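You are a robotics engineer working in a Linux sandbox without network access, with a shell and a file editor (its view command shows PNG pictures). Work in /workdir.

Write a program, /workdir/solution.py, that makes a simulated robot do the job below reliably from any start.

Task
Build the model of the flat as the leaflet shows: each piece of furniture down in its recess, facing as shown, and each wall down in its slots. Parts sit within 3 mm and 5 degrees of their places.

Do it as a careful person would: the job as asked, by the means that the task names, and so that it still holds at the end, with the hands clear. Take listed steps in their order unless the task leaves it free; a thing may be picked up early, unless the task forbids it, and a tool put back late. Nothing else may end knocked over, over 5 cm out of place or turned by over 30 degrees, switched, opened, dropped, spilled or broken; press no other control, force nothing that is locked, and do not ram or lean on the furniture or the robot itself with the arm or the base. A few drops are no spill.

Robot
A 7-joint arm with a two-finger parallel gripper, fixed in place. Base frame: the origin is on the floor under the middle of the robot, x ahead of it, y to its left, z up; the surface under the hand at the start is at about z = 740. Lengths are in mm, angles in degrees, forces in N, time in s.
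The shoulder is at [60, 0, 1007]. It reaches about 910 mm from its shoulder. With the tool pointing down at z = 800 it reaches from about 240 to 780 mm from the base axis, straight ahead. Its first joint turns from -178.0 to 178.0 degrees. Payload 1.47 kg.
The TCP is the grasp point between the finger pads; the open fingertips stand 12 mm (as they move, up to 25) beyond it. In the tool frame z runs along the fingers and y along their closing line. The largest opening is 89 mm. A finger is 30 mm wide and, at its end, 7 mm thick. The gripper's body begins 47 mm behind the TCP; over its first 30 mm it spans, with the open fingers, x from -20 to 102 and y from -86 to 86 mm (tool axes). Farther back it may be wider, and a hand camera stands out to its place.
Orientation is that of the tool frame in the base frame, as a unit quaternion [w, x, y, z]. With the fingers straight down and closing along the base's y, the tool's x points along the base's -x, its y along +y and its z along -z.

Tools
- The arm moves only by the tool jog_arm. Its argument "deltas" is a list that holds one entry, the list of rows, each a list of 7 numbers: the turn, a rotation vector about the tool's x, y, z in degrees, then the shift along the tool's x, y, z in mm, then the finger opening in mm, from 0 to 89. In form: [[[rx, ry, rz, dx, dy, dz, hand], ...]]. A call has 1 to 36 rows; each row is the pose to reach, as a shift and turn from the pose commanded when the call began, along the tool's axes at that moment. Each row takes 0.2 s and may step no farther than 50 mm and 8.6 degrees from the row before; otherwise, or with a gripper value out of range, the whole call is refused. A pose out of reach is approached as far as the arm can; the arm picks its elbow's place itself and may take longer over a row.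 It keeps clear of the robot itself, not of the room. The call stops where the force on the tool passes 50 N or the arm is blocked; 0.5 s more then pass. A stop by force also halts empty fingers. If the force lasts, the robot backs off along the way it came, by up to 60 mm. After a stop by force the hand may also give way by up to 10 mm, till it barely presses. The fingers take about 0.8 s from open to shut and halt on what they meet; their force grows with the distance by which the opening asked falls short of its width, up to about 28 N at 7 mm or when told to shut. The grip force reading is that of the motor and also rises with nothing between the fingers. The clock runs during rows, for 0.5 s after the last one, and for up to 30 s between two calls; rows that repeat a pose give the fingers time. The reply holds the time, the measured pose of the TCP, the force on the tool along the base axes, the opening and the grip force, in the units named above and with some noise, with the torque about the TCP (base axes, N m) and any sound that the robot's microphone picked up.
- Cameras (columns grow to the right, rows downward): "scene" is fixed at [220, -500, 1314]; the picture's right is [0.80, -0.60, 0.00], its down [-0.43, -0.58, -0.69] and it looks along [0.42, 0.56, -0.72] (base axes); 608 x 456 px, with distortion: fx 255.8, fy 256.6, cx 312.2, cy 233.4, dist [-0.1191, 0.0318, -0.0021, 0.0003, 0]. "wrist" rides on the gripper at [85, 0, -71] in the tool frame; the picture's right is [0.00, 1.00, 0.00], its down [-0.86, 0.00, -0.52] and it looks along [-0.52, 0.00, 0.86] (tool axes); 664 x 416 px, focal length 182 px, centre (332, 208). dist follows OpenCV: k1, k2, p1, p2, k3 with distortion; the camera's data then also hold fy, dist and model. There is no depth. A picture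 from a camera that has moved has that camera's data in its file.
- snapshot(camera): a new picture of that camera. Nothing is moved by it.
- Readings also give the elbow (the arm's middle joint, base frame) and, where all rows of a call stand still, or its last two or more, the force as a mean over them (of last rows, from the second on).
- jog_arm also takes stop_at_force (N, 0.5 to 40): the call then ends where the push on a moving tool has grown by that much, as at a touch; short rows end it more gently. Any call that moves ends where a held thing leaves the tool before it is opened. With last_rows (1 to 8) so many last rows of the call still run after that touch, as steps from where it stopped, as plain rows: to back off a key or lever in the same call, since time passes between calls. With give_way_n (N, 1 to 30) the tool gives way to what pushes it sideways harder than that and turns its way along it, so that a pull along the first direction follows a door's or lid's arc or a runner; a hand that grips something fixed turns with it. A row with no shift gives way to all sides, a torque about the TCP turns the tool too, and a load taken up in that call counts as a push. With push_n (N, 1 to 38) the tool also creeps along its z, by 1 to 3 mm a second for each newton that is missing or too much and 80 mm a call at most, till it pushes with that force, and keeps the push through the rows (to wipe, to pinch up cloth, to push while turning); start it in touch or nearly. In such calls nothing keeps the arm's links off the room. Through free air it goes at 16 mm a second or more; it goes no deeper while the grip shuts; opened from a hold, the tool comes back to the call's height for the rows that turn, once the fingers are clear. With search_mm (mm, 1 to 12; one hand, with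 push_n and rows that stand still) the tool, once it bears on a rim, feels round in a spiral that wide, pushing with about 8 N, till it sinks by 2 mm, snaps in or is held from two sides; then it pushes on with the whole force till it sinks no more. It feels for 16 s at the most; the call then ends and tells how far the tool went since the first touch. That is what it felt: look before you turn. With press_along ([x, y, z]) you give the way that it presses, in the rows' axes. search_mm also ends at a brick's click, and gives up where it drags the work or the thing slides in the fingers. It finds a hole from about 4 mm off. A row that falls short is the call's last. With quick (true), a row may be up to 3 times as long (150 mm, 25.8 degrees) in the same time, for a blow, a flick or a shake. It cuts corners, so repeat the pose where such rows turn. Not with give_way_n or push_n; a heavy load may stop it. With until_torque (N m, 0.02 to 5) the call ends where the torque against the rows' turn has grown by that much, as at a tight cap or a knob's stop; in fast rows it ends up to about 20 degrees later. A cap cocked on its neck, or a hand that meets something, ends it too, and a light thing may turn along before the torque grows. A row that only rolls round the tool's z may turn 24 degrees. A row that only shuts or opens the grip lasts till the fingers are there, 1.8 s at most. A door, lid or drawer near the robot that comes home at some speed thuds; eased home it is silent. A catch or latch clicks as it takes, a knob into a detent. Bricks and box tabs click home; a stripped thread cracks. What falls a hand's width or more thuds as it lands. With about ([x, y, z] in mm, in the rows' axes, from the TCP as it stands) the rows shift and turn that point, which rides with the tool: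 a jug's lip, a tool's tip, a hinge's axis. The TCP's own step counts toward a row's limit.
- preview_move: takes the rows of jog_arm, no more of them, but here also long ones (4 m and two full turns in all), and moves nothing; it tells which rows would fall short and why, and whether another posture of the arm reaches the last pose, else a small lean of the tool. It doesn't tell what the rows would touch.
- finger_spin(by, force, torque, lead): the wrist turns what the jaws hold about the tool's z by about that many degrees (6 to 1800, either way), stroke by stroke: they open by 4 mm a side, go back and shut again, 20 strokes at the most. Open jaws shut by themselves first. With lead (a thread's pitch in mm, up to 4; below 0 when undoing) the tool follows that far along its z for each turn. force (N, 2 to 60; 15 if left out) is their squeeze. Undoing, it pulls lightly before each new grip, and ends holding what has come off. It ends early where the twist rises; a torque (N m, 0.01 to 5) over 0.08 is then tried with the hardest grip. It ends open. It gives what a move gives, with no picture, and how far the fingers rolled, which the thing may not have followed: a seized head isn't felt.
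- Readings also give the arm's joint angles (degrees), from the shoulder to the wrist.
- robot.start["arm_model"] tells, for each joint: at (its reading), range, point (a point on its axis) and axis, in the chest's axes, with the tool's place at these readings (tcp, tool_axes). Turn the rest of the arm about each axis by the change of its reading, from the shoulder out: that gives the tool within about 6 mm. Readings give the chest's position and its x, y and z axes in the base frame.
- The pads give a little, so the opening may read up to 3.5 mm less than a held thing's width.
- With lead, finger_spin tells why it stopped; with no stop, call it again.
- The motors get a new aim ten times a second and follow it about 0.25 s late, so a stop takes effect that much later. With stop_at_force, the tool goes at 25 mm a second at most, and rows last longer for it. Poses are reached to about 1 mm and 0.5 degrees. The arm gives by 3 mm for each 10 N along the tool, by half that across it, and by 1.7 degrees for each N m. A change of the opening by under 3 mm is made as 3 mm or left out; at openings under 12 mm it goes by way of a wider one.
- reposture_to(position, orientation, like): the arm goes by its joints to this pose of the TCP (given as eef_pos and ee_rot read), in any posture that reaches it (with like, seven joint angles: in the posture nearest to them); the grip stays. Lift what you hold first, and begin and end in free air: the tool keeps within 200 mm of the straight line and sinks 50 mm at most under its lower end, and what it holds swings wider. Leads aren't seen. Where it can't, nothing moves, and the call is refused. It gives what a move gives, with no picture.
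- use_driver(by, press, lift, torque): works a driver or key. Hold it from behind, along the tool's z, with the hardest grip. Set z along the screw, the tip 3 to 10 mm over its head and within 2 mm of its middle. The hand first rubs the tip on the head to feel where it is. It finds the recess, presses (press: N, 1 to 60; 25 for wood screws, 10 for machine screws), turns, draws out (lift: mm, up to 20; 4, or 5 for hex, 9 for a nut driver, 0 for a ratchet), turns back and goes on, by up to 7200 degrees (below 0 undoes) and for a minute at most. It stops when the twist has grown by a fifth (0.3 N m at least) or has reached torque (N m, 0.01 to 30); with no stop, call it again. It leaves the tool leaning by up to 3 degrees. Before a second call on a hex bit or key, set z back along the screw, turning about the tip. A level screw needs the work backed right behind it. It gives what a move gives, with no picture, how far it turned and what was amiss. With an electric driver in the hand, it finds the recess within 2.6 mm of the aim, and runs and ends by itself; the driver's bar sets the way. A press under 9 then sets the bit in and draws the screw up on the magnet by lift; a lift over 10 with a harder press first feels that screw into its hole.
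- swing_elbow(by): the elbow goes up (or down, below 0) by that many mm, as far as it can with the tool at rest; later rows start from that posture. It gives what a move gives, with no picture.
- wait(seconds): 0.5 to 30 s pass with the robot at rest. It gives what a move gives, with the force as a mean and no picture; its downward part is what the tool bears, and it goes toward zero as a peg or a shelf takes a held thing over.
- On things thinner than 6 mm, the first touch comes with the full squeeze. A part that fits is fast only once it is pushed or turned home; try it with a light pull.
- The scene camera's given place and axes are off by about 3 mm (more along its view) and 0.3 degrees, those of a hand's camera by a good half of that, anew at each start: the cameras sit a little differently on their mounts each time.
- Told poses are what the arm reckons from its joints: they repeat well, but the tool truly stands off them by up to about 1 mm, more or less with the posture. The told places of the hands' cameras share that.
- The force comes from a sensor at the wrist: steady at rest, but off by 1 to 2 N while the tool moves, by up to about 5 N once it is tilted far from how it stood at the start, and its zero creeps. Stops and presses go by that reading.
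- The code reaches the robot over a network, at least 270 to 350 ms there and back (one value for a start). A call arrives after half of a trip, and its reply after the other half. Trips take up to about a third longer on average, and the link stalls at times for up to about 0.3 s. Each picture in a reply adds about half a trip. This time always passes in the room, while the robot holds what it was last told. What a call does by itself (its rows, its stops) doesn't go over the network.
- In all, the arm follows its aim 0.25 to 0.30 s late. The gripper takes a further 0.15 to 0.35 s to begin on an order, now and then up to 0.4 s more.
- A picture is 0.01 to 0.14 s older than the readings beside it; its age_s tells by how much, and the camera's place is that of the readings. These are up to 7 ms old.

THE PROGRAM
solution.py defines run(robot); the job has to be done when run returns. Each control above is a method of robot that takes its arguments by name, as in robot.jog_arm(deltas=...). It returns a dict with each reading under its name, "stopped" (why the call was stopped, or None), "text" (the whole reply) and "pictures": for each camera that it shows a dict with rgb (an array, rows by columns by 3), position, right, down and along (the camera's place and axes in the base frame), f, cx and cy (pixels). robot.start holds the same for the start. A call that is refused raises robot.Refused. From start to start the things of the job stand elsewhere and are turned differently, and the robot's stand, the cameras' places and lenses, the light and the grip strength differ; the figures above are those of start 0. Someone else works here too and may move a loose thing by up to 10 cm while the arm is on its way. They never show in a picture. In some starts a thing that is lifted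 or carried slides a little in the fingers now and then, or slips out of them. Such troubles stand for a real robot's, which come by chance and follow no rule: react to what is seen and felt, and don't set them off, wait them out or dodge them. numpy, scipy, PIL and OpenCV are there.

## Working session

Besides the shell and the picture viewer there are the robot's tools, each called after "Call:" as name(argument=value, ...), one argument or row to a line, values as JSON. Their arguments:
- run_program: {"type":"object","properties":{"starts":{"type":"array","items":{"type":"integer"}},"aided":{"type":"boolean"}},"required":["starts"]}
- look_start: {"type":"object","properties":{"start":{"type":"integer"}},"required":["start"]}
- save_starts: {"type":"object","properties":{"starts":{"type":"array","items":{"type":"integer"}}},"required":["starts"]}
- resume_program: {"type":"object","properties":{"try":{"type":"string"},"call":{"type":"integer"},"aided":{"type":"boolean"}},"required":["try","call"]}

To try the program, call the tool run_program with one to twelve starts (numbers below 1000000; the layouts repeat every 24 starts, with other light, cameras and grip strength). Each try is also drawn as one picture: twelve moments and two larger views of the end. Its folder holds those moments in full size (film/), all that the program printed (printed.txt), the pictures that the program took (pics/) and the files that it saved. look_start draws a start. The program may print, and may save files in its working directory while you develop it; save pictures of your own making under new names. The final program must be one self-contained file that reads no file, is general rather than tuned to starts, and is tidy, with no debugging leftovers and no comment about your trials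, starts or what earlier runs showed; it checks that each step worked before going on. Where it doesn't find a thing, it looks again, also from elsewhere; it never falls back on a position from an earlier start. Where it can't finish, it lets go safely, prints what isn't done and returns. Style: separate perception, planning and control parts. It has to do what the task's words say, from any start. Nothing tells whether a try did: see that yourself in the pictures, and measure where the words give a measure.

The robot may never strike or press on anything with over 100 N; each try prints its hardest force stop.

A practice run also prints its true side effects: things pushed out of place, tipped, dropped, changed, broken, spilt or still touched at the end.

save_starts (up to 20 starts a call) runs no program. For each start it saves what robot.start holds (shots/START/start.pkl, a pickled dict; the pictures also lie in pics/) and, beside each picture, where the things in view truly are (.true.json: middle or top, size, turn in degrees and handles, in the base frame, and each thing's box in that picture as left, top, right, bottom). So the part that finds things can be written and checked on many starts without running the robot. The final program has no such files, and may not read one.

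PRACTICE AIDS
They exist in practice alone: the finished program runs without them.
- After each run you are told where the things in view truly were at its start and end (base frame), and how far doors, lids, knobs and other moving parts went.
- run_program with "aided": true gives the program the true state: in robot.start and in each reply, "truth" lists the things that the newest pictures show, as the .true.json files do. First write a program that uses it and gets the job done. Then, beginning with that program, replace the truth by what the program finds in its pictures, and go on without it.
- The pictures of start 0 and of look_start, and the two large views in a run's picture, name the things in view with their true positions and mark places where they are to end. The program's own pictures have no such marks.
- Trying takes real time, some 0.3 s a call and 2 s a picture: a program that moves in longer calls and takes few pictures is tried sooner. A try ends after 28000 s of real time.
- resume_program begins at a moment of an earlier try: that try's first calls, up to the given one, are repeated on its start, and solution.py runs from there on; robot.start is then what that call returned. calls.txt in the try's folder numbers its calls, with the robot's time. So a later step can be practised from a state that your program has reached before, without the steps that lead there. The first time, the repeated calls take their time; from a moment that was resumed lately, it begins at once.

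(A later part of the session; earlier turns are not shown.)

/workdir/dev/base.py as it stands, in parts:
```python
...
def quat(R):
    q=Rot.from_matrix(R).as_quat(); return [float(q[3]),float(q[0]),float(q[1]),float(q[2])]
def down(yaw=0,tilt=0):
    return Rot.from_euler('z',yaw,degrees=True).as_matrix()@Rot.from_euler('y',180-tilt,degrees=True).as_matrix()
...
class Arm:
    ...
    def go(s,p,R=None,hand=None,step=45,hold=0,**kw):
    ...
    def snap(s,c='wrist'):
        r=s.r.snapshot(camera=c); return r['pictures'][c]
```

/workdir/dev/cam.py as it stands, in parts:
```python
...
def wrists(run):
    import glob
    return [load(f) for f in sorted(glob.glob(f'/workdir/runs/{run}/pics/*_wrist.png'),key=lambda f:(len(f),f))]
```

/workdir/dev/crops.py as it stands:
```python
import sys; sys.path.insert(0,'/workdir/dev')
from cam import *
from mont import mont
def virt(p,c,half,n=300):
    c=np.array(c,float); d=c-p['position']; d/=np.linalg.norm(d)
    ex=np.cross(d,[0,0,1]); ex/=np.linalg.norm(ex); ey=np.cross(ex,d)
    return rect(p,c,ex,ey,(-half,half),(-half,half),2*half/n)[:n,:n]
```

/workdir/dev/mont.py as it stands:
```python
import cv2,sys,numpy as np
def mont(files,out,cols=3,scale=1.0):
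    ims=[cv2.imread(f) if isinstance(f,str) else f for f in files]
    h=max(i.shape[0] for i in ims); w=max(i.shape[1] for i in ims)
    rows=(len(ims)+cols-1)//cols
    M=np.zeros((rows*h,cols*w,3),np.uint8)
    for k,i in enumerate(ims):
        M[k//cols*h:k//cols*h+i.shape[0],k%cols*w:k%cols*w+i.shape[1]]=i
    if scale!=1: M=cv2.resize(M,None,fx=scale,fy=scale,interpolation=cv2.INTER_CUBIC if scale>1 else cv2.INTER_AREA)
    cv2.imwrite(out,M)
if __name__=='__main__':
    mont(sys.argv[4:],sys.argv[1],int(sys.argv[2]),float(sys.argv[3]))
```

View /workdir/dev/m1.png

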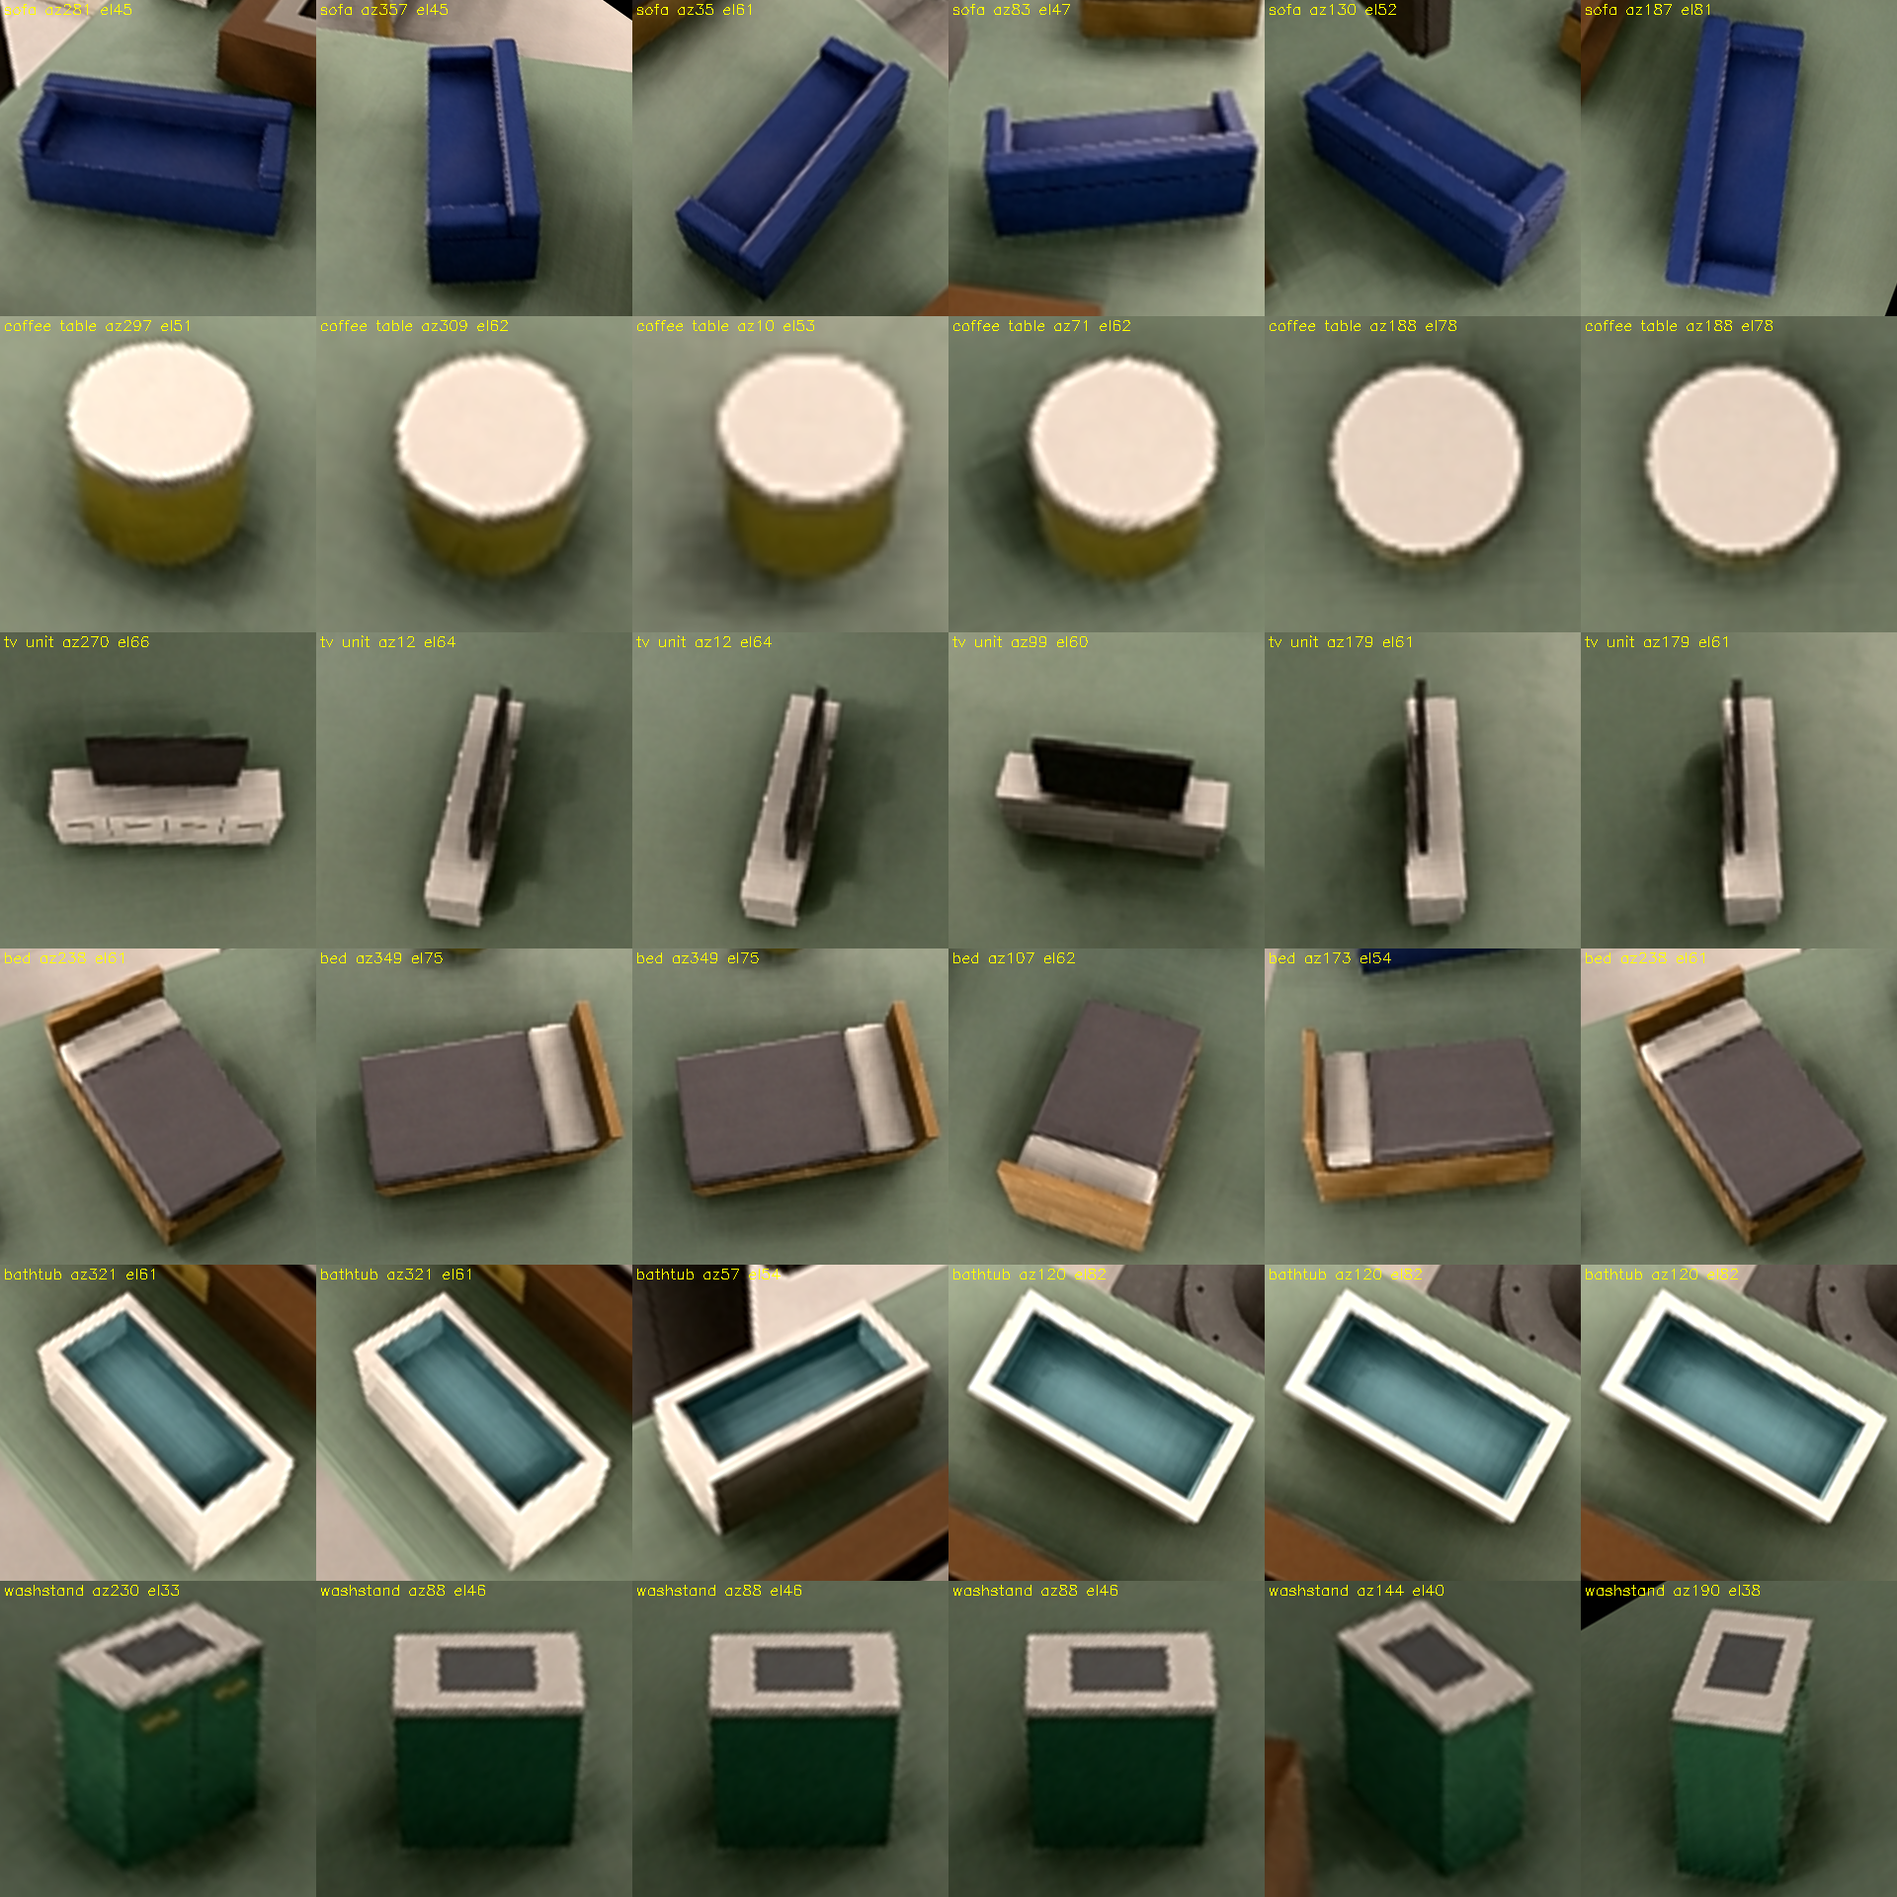

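View /workdir/dev/m2.png

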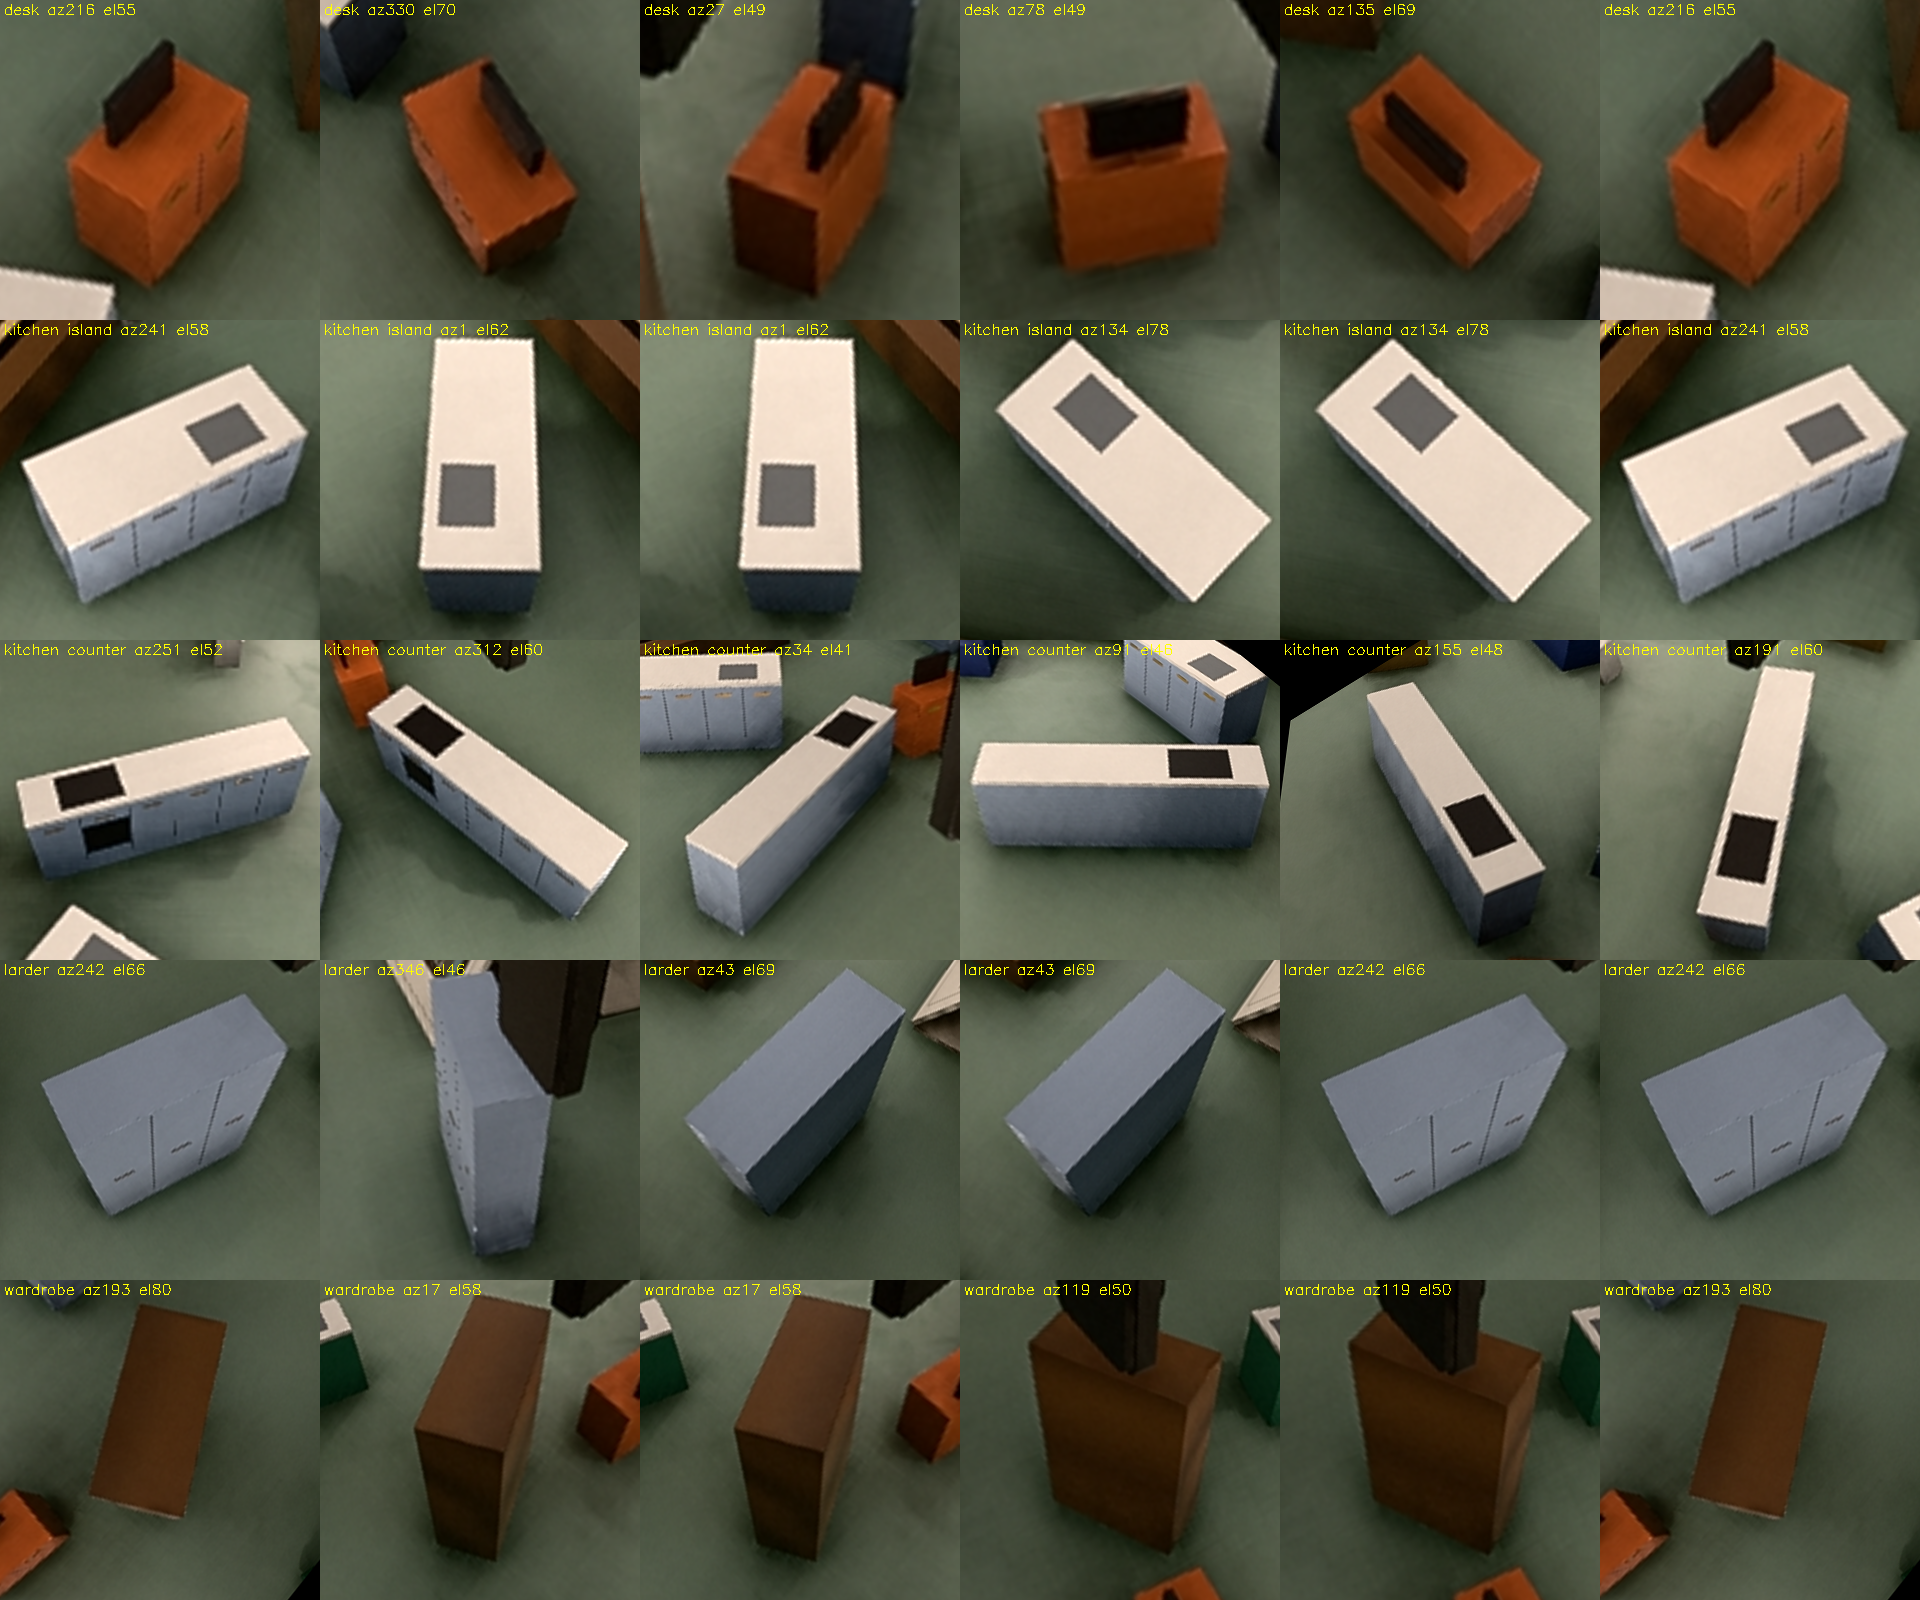

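```bash
cd /workdir; grep refused runs/006_start0/printed.txt | cut -c1-300; cat dev/base.py > solution.py; cat >> solution.py <<'E'
def run(robot):
    a=Arm(robot)
    a.go([520,0,950],down())
    def rep(p,R,like=None):
        try:
            kw={} if like is None else dict(like=like)
            a.last=robot.reposture_to(position=[float(x) for x in p],orientation=quat(R),**kw); print(a.last['joint angles']); return True
        except robot.Refused as e:
            print('refused',e); return False
    def low(c,yaw,back,z=815,tilt=58):
        R=down(yaw,tilt); d=np.array([np.cos(np.radians(yaw)),np.sin(np.radians(yaw)),0])
        p=np.array([c[0],c[1],0])-d*back+[0,0,z]
        if not rep([p[0],p[1],940],R): return
        a.go(p,R,hold=1); a.snap()
        a.go([p[0],p[1],940],R)
    low((509,-488),-5,20)
    low((509,-488),-95,45)
    low((384,-235),-74,20)
    low((380,-438),-90,0)
    low((583,259),95,40,822)
    low((567,458),-85,40,815)
    low((753,-214),-8,45)
    rep([520,0,900],down(),[0,10,0,90,0,80,170])
    p0=a.p;R0=a.R
    def jog(rows,**kw):
        a.last=robot.jog_arm(deltas=[rows],**kw); print(rows[-1],R0.T@(a.p-p0),Rot.from_matrix(R0.T@a.R).as_rotvec(degrees=True),a.last['force'],a.last['time'])
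    jog([[0,0,0,0,0,0,89]])
    for k in range(6): jog([[0,0,0,0.3,0,0,89]])
    for k in range(6): jog([[0,0,0,-0.3,0,0,89]])
    for k in range(6): jog([[0,0,0,0,0.3,0,89]])
    for k in range(6): jog([[0,0,0,0,-0.3,0,89]])
    for k in range(5): jog([[0,0,0.15,0,0,0,89]])
    for k in range(5): jog([[0,0,-0.15,0,0,0,89]])
    for k in range(5): jog([[0,0,0,0,0,4,89]])
    jog([[0,0,0,0,0,-20,89]])
    jog([[0,0,0,0,0,0,89]]*5)
    jog([[0,0,0,0,0,20,89]],stop_at_force=5)
    jog([[0,0,0,0,0,0,89]]*5)
E
```

```text
refused it found no way there; nothing moved
refused it found no way there; nothing moved
refused it found no way there; nothing moved
refused it found no way there; nothing moved
```

Call:
run_program(
  starts=[0],
)

```text
start 0: the program ran to its end; ended at 100 s after 71 calls; force stops 0; side effects: none; picture: runs/007_start0/film.png
truly, at the start (base frame, mm): model sofa middle [384.0, -235.0, 757.0], turned 16.0 degrees; model coffee table middle [380.0, -438.0, 751.0], turned 80.0 degrees; model tv unit middle [509.0, -488.0, 765.0], turned -95.0 degrees; model bed middle [377.0, -352.0, 760.0], turned 98.0 degrees; model bathtub middle [337.0, -87.0, 754.0], turned -92.0 degrees; model washstand middle [735.0, -418.0, 760.0], turned -16.0 degrees; model desk middle [652.0, -309.0, 765.0], turned -7.0 degrees; model kitchen island middle [557.0, -232.0, 761.0], turned -33.0 degrees; model kitchen counter middle [550.0, -329.0, 761.0], turned -161.0 degrees; model larder middle [753.0, -214.0, 783.0], turned -98.0 degrees; model wardrobe middle [720.0, -327.0, 781.0], turned 29.0 degrees; model long inner wall middle [580.0, 299.0, 798.0], turned 5.0 degrees; model short inner wall middle [583.0, 259.0, 798.0], turned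 5.0 degrees; model entrance wall middle [573.0, 378.0, 798.0], turned 5.0 degrees; model side wall middle [577.0, 338.0, 798.0], turned 5.0 degrees; model back wall middle [567.0, 458.0, 798.0], turned 5.0 degrees
truly, at the end (base frame, mm): model sofa middle [384.0, -235.0, 757.0], turned 16.0 degrees; model coffee table middle [380.0, -438.0, 751.0], turned 80.0 degrees; model tv unit middle [509.0, -488.0, 765.0], turned -95.0 degrees; model bed middle [377.0, -352.0, 760.0], turned 98.0 degrees; model bathtub middle [337.0, -86.0, 754.0], turned -92.0 degrees; model washstand middle [735.0, -418.0, 760.0], turned -16.0 degrees; model desk middle [652.0, -309.0, 765.0], turned -7.0 degrees; model kitchen island middle [557.0, -232.0, 761.0], turned -33.0 degrees; model kitchen counter middle [551.0, -328.0, 761.0], turned -162.0 degrees; model larder middle [753.0, -214.0, 783.0], turned -98.0 degrees; model wardrobe middle [720.0, -327.0, 781.0], turned 29.0 degrees; model long inner wall middle [580.0, 299.0, 798.0], turned 5.0 degrees; model short inner wall middle [583.0, 259.0, 798.0], turned 5.0 degrees; model entrance wall middle [573.0, 378.0, 798.0], turned 5.0 degrees; model side wall middle [577.0, 338.0, 798.0], turned 5.0 degrees; model back wall middle [567.0, 458.0, 798.0], turned 5.0 degrees
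 -0.11] [0.1, 0.3, -0.2] 67.6
[0, 0, 0, 0, 0.3, 0, 89] [-0.7  1.   0.2] [ 0.   -0.11 -0.11] [0.1, 0.3, -0.2] 68.6
[0, 0, 0, 0, 0.3, 0, 89] [-0.6  1.   0.3] [ 0.   -0.   -0.11] [0.1, 0.3, -0.2] 69.7
[0, 0, 0, 0, 0.3, 0, 89] [0.3 1.8 0.1] [ 0.   -0.   -0.11] [0.2, 0.4, -0.2] 70.7
[0, 0, 0, 0, 0.3, 0, 89] [ 0.2  1.8 -0. ] [ 0.   -0.11 -0.11] [0.2, 0.4, -0.2] 71.8
[0, 0, 0, 0, -0.3, 0, 89] [ 0.2  1.8 -0. ] [ 0.   -0.   -0.11] [0.2, 0.4, -0.2] 72.9
[0, 0, 0, 0, -0.3, 0, 89] [ 0.2  1.8 -0. ] [ 0.   -0.   -0.11] [0.2, 0.4, -0.2] 73.9
[0, 0, 0, 0, -0.3, 0, 89] [-0.9   1.    0.09] [-0.11 -0.11 -0.11] [0.2, 0.1, -0.3] 75.0
[0, 0, 0, 0, -0.3, 0, 89] [-0.8   1.    0.29] [ 0.   -0.   -0.11] [0.3, 0.2, -0.2] 76.0
[0, 0, 0, 0, -0.3, 0, 89] [-0.   0.2  0.1] [ 0.   -0.   -0.11] [0.1, 0.3, -0.3] 77.0
[0, 0, 0, 0, -0.3, 0, 89] [-0.1  0.3 -0. ] [ 0.   -0.11 -0.11] [0.1, 0.3, -0.2] 78.1
[0, 0, 0.15, 0, 0, 0, 89] [-0.1  0.3  0.1] [ 0.   -0.   -0.11] [0.0, 0.2, -0.2] 79.2
[0, 0, 0.15, 0, 0, 0, 89] [-0.1  0.3  0.1] [-0.    0.    0.34] [-0.1, 0.2, -0.3] 80.2
[0, 0, 0.15, 0, 0, 0, 89] [-0.1  0.3  0.1] [-0.    0.    0.34] [-0.1, 0.2, -0.3] 81.3
[0, 0, 0.15, 0, 0, 0, 89] [-0.1  0.3  0.1] [-0.    0.    0.34] [-0.1, 0.2, -0.2] 82.3
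[0, 0, 0.15, 0, 0, 0, 89] [ 0.   0.2 -0. ] [-0.12  0.    0.92] [0.1, 0.1, -0.4] 83.4
[0, 0, -0.15, 0, 0, 0, 89] [-0.1  0.3  0.1] [-0.    0.    0.92] [0.1, 0.4, -0.3] 84.4
[0, 0, -0.15, 0, 0, 0, 89] [-0.1  0.3  0.1] [-0.    0.    0.34] [0.1, 0.3, -0.2] 85.5
[0, 0, -0.15, 0, 0, 0, 89] [-0.1  0.3  0.1] [-0.    0.    0.34] [0.0, 0.3, -0.2] 86.5
[0, 0, -0.15, 0, 0, 0, 89] [-0.1  0.2  0.1] [-0.    0.    0.34] [0.0, 0.2, -0.3] 87.6
[0, 0, -0.15, 0, 0, 0, 89] [-0.1  0.2  0.1] [ 0.   -0.   -0.11] [0.1, 0.2, -0.2] 88.6
[0, 0, 0, 0, 0, 4, 89] [-0.12  0.41  4.5 ] [ 0.   -0.   -0.11] [0.1, 0.2, -0.1] 89.7
[0, 0, 0, 0, 0, 4, 89] [-0.23  0.62  8.2 ] [ 0.   -0.   -0.11] [0.1, 0.1, -0.2] 90.8
[0, 0, 0, 0, 0, 4, 89] [-0.25  0.43 12.6 ] [ 0.   -0.   -0.11] [0.1, 0.3, -0.2] 91.8
[0, 0, 0, 0, 0, 4, 89] [-0.67  0.33 16.5 ] [ 0.   -0.   -0.11] [0.2, 0.0, -0.2] 92.9
[0, 0, 0, 0, 0, 4, 89] [-0.18  0.34 20.7 ] [-0.11 -0.   -0.11] [0.1, 0.4, -0.3] 93.9
[0, 0, 0, 0, 0, -20, 89] [-0.6  0.   0.6] [ 0.   -0.11 -0.11] [0.3, 0.1, -0.4] 95.0
[0, 0, 0, 0, 0, 0, 89] [-0.6 -0.4  0.3] [ 0.   -0.   -0.11] [0.0, 0.0, -0.3] 96.8
[0, 0, 0, 0, 0, 20, 89] [-0.28  0.24 20.6 ] [ 0.   -0.   -0.11] [0.0, 0.3, -0.2] 98.5
[0, 0, 0, 0, 0, 0, 89] [-0.28  0.24 20.4 ] [ 0.   -0.   -0.11] [0.1, 0.3, -0.2] 100.3
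```

```bash
cd /workdir; head -48 runs/007_start0/printed.txt | cut -c1-200; python3 - <<'E'
import sys; sys.path.insert(0,'dev')
from crops import *
W=wrists('007_start0')[1:]
mont([cv2.rotate(p['rgb'][:,:,::-1].copy(),cv2.ROTATE_180) for p in W],'dev/m1.png',3)
E
```

```text
go [520   0 950] -> [520.    0.4 950.2] err [0.  0.4 0.2] rot [-0.    0.11  0.11] None [] 2.9 [83.4, -5.9, -81.5, 120.6, -6.7, 60.5, -174.9]
[-59.4, 21.9, 0.7, 108.1, 82.9, 43.4, 63.9]
go [ 489.08 -486.26  815.  ] -> [ 489.3 -486.4  815.2] err [ 0.22 -0.14  0.2 ] rot [-0.31 -0.1   0.11] None [] 10.2 [-60.4, 36.1, 2.1, 106.0, 95.4, 42.4, 45.5]
go [ 489.08 -486.26  940.  ] -> [ 489.5 -486.3  939.8] err [ 0.42 -0.04 -0.2 ] rot [-0.14  0.15  0.07] None [] 12.3 [-58.3, 21.8, -0.4, 108.1, 83.0, 43.5, 63.7]
[9.3, 30.0, -48.9, 109.6, -57.9, 34.2, -70.0]
go [ 512.92 -443.17  815.  ] -> [ 513.6 -445.1  822.2] err [ 0.68 -1.93  7.2 ] rot [ 2.44 -0.76 -0.2 ] None [] 17.9 [3.5, 44.4, -44.7, 107.9, -58.6, 24.9, -58.4]
go [ 512.92 -443.17  940.  ] -> [ 513.7 -435.9  932. ] err [ 0.78  7.27 -8.  ] rot [-2.33  0.65 -0.03] None [] 20.0 [11.8, 32.0, -50.5, 110.4, -59.8, 34.7, -66.2]
[-17.5, -27.0, 2.8, 161.6, -83.3, 46.0, -57.1]
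go [ 378.49 -215.77  815.  ] -> [ 379.1 -216.5  814. ] err [ 0.61 -0.73 -1.  ] rot [ 0.12 -0.03  0.01] None [] 24.0 [-18.3, 1.2, 4.5, 158.5, -106.0, 49.9, -23.2]
go [ 378.49 -215.77  940.  ] -> [ 377.5 -215.4  940.4] err [-0.99  0.37  0.4 ] rot [ 0.12 -0.03  0.01] None [] 25.9 [-17.5, -27.2, 2.6, 161.7, -83.4, 45.9, -56.9]
[-31.0, 2.6, -13.3, 133.2, -94.9, 37.2, -55.0]
go [ 380. -438.  815.] -> [ 379.4 -438.   816.3] err [-0.6  0.   1.3] rot [ 0.3  -0.22 -0.06] None [] 30.8 [-33.7, 20.4, -10.1, 130.6, -111.2, 38.6, -30.6]
go [ 380. -438.  940.] -> [ 380.3 -437.8  939.5] err [ 0.3  0.2 -0.5] rot [-0.09  0.11  0.03] None [] 32.7 [-32.9, 2.6, -11.5, 133.1, -94.7, 37.2, -55.3]
[141.2, -32.4, -129.1, 107.1, 41.4, 56.7, 66.6]
go [586.49 219.15 822.  ] -> [585.9 218.5 821.5] err [-0.59 -0.65 -0.5 ] rot [-0.13  0.26 -0.13] None [] 38.8 [145.6, -46.2, -133.6, 108.2, 37.9, 46.0, 58.6]
go [586.49 219.15 940.  ] -> [586.3 219.1 941.1] err [-0.19 -0.05  1.1 ] rot [-0.26 -0.05  0.08] None [] 40.8 [141.1, -32.2, -128.9, 107.1, 41.0, 56.6, 67.1]
refused it found no way there; nothing moved
[2.6, 25.3, -20.0, 104.2, 122.2, 13.0, 60.1]
go [ 708.44 -207.74  815.  ] -> [ 707.9 -207.2  815.7] err [-0.54  0.54  0.7 ] rot [ 0.09 -0.07 -0.21] None [] 46.5 [4.8, 39.7, -25.0, 103.7, 145.4, 24.7, 42.2]
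go [ 708.44 -207.74  940.  ] -> [ 708.6 -208.2  940.4] err [ 0.16 -0.46  0.4 ] rot [-0.01  0.09 -0.01] None [] 48.5 [1.4, 25.0, -18.6, 104.0, 122.1, 12.4, 60.0]
[59.7, 5.6, -60.7, 125.2, 6.1, 52.4, 175.3]
[0, 0, 0, 0, 0, 0, 89] [-0.3  0.1 -0.1] [ 0.   -0.   -0.11] [0.1, 0.0, -0.2] 52.9
[0, 0, 0, 0.3, 0, 0, 89] [-0.3  0.2 -0.1] [ 0.   -0.   -0.11] [0.1, 0.1, -0.2] 53.9
[0, 0, 0, 0.3, 0, 0, 89] [-0.3  0.2 -0.1] [ 0.   -0.   -0.11] [0.2, 0.1, -0.2] 55.0
[0, 0, 0, 0.3, 0, 0, 89] [0.7 0.8 0.2] [ 0.   -0.   -0.11] [0.0, 0.2, -0.1] 56.0
[0, 0, 0, 0.3, 0, 0, 89] [0.6 0.8 0.1] [ 0.   -0.11 -0.11] [0.0, 0.2, 0.0] 57.0
[0, 0, 0, 0.3, 0, 0, 89] [ 1.2 -0.1  0.1] [ 0.   -0.   -0.11] [0.1, 0.3, -0.2] 58.1
[0, 0, 0, 0.3, 0, 0, 89] [1.1 0.  0.1] [ 0.   -0.   -0.11] [0.0, 0.2, -0.1] 59.2
[0, 0, 0, -0.3, 0, 0, 89] [1.1 0.  0.1] [ 0.   -0.   -0.11] [0.1, 0.3, -0.1] 60.2
[0, 0, 0, -0.3, 0, 0, 89] [1.1 0.  0.1] [ 0.   -0.   -0.11] [0.1, 0.2, -0.2] 61.2
[0, 0, 0, -0.3, 0, 0, 89] [1.1 0.  0.1] [ 0.   -0.   -0.11] [0.1, 0.3, -0.2] 62.3
[0, 0, 0, -0.3, 0, 0, 89] [-0.1  0.4  0.1] [ 0.   -0.11 -0.11] [0.6, -0.1, -0.2] 63.4
[0, 0, 0, -0.3, 0, 0, 89] [-0.2  0.2  0.1] [ 0.   -0.   -0.11] [0.1, 0.2, -0.2] 64.4
[0, 0, 0, -0.3, 0, 0, 89] [-0.2  0.3  0.1] [ 0.   -0.11 -0.11] [0.1, 0.2, -0.2] 65.5
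[0, 0, 0, 0, 0.3, 0, 89] [-0.2  0.3  0.1] [ 0.   -0.11 -0.11] [0.2, 0.3, -0.2] 66.5
[0, 0, 0, 0, 0.3, 0, 89] [-0.2  0.2  0.1] [ 0.   -0.11 -0.11] [0.1, 0.3, -0.2] 67.6
[0, 0, 0, 0, 0.3, 0, 89] [-0.7  1.   0.2] [ 0.   -0.11 -0.11] [0.1, 0.3, -0.2] 68.6
[0, 0, 0, 0, 0.3, 0, 89] [-0.6  1.   0.3] [ 0.   -0.   -0.11] [0.1, 0.3, -0.2] 69.7
[0, 0, 0, 0, 0.3, 0, 89] [0.3 1.8 0.1] [ 0.   -0.   -0.11] [0.2, 0.4, -0.2] 70.7
[0, 0, 0, 0, 0.3, 0, 89] [ 0.2  1.8 -0. ] [ 0.   -0.11 -0.11] [0.2, 0.4, -0.2] 71.8
[0, 0, 0, 0, -0.3, 0, 89] [ 0.2  1.8 -0. ] [ 0.   -0.   -0.11] [0.2, 0.4, -0.2] 72.9
[0, 0, 0, 0, -0.3, 0, 89] [ 0.2  1.8 -0. ] [ 0.   -0.   -0.11] [0.2, 0.4, -0.2] 73.9
[0, 0, 0, 0, -0.3, 0, 89] [-0.9   1.    0.09] [-0.11 -0.11 -0.11] [0.2, 0.1, -0.3] 75.0
[0, 0, 0, 0, -0.3, 0, 89] [-0.8   1.    0.29] [ 0.   -0.   -0.11] [0.3, 0.2, -0.2] 76.0
[0, 0, 0, 0, -0.3, 0, 89] [-0.   0.2  0.1] [ 0.   -0.   -0.11] [0.1, 0.3, -0.3] 77.0
[0, 0, 0, 0, -0.3, 0, 89] [-0.1  0.3 -0. ] [ 0.   -0.11 -0.11] [0.1, 0.3, -0.2] 78.1
[0, 0, 0.15, 0, 0, 0, 89] [-0.1  0.3  0.1] [ 0.   -0.   -0.11] [0.0, 0.2, -0.2] 79.2
[0, 0, 0.15, 0, 0, 0, 89] [-0.1  0.3  0.1] [-0.    0.    0.34] [-0.1, 0.2, -0.3] 80.2
```

View /workdir/dev/m1.png

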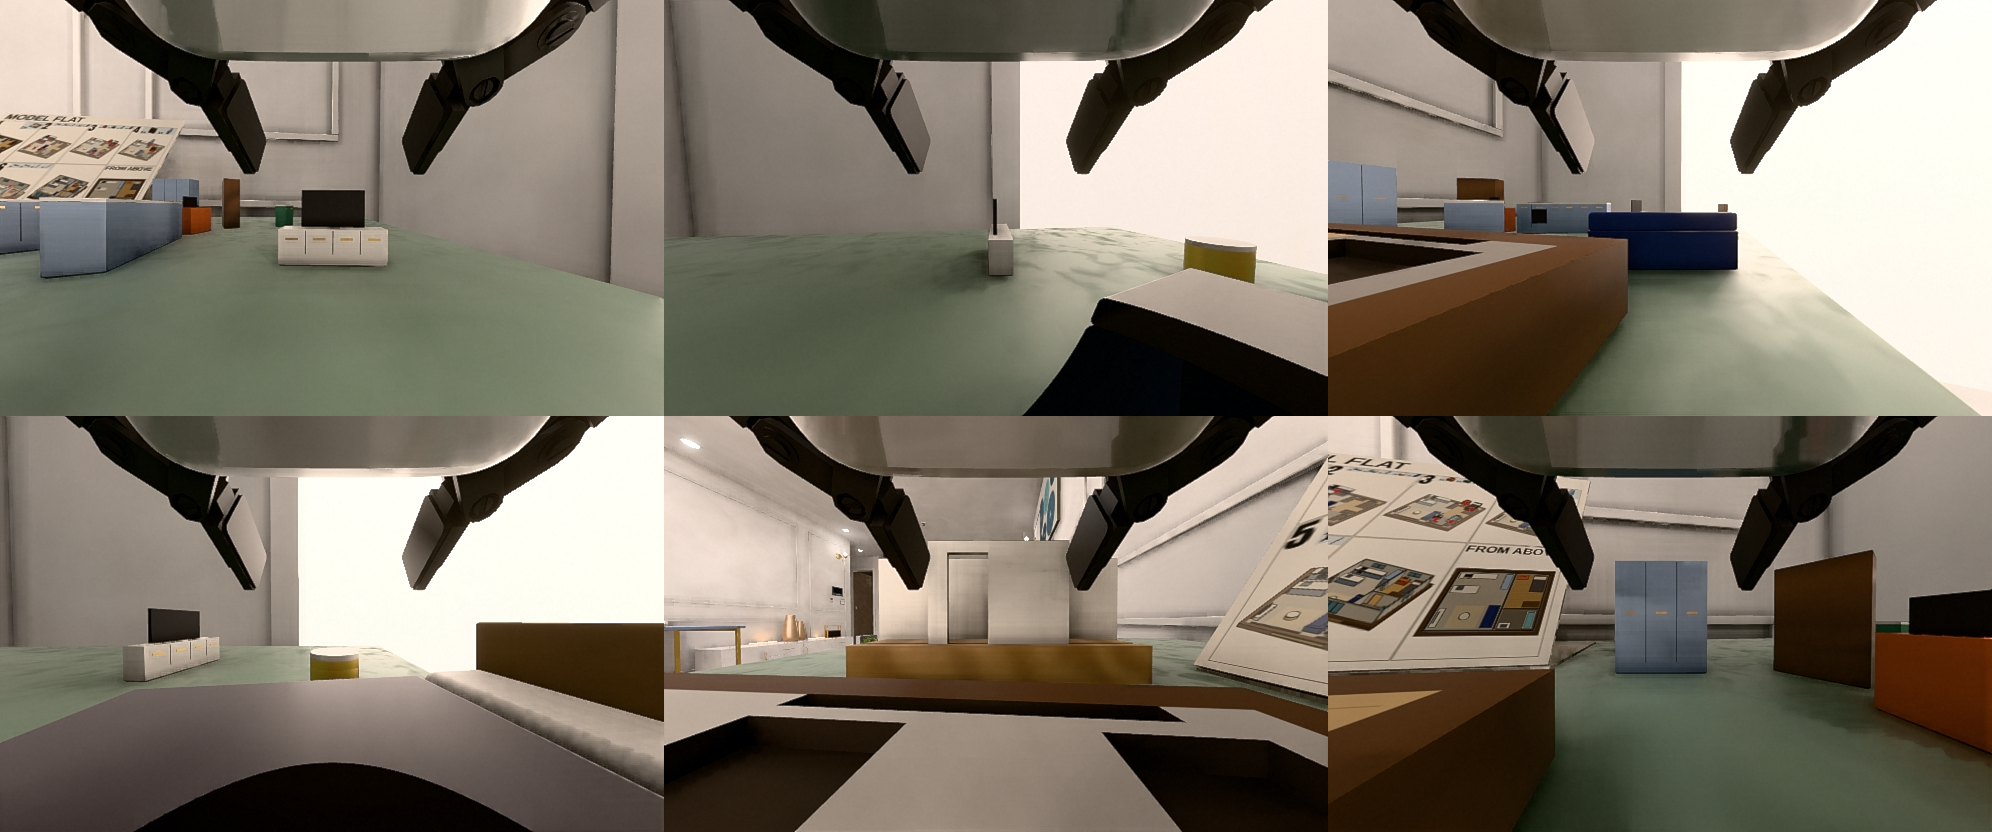

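```bash
cd /workdir; cat dev/base.py > solution.py; cat >> solution.py <<'E'
def run(robot):
    a=Arm(robot)
    a.go([520,0,900],down())
    p0=a.p;R0=a.R;c=np.zeros(6);log=[]
    def jog(d,**kw):
        nonlocal c
        c=c+d
        a.last=robot.jog_arm(deltas=[[list(map(float,d))+[89]]],**kw); log.append(np.r_[c,R0.T@(a.p-p0),Rot.from_matrix(R0.T@a.R).as_rotvec(degrees=True),a.last['joint angles']])
    for ax,st,n in [(3,.15,24),(4,.15,24),(5,.15,24),(2,.08,20),(1,.08,20),(0,.08,20)]:
        for sg in (1,-1):
            for k in range(n):
                d=np.zeros(6); d[ax]=st*sg; jog(d)
    np.save('log.npy',np.array(log))
E
```

```text
(no output)
```

Call:
run_program(
  starts=[0],
)

```text
start 0: the program ran to its end; ended at 283 s after 265 calls; force stops 0; side effects: none; picture: runs/008_start0/film.png
truly, at the start (base frame, mm): model sofa middle [384.0, -235.0, 757.0], turned 16.0 degrees; model coffee table middle [380.0, -438.0, 751.0], turned 80.0 degrees; model tv unit middle [509.0, -488.0, 765.0], turned -95.0 degrees; model bed middle [377.0, -352.0, 760.0], turned 98.0 degrees; model bathtub middle [337.0, -87.0, 754.0], turned -92.0 degrees; model washstand middle [735.0, -418.0, 760.0], turned -16.0 degrees; model desk middle [652.0, -309.0, 765.0], turned -7.0 degrees; model kitchen island middle [557.0, -232.0, 761.0], turned -33.0 degrees; model kitchen counter middle [550.0, -329.0, 761.0], turned -161.0 degrees; model larder middle [753.0, -214.0, 783.0], turned -98.0 degrees; model wardrobe middle [720.0, -327.0, 781.0], turned 29.0 degrees; model long inner wall middle [580.0, 299.0, 798.0], turned 5.0 degrees; model short inner wall middle [583.0, 259.0, 798.0], turned 5.0 degrees; model entrance wall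 middle [573.0, 378.0, 798.0], turned 5.0 degrees; model side wall middle [577.0, 338.0, 798.0], turned 5.0 degrees; model back wall middle [567.0, 458.0, 798.0], turned 5.0 degrees
truly, at the end (base frame, mm): model sofa middle [384.0, -235.0, 757.0], turned 16.0 degrees; model coffee table middle [380.0, -438.0, 751.0], turned 80.0 degrees; model tv unit middle [509.0, -488.0, 765.0], turned -95.0 degrees; model bed middle [377.0, -352.0, 760.0], turned 98.0 degrees; model bathtub middle [337.0, -87.0, 754.0], turned -92.0 degrees; model washstand middle [735.0, -418.0, 760.0], turned -16.0 degrees; model desk middle [652.0, -309.0, 765.0], turned -7.0 degrees; model kitchen island middle [557.0, -232.0, 761.0], turned -33.0 degrees; model kitchen counter middle [550.0, -329.0, 761.0], turned -161.0 degrees; model larder middle [753.0, -214.0, 783.0], turned -98.0 degrees; model wardrobe middle [720.0, -327.0, 781.0], turned 29.0 degrees; model long inner wall middle [580.0, 299.0, 798.0], turned 5.0 degrees; model short inner wall middle [583.0, 259.0, 798.0], turned 5.0 degrees; model entrance wall middle [573.0, 378.0, 798.0], turned 5.0 degrees; model side wall middle [577.0, 338.0, 798.0], turned 5.0 degrees; model back wall middle [567.0, 458.0, 798.0], turned 5.0 degrees
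go [520   0 900] -> [520.3  -0.4 899.7] err [ 0.3 -0.4 -0.3] rot [0.11 0.11 0.11] None [] 4.2 [100.0, -42.7, -88.0, 121.9, -46.7, 68.5, -146.1]
```

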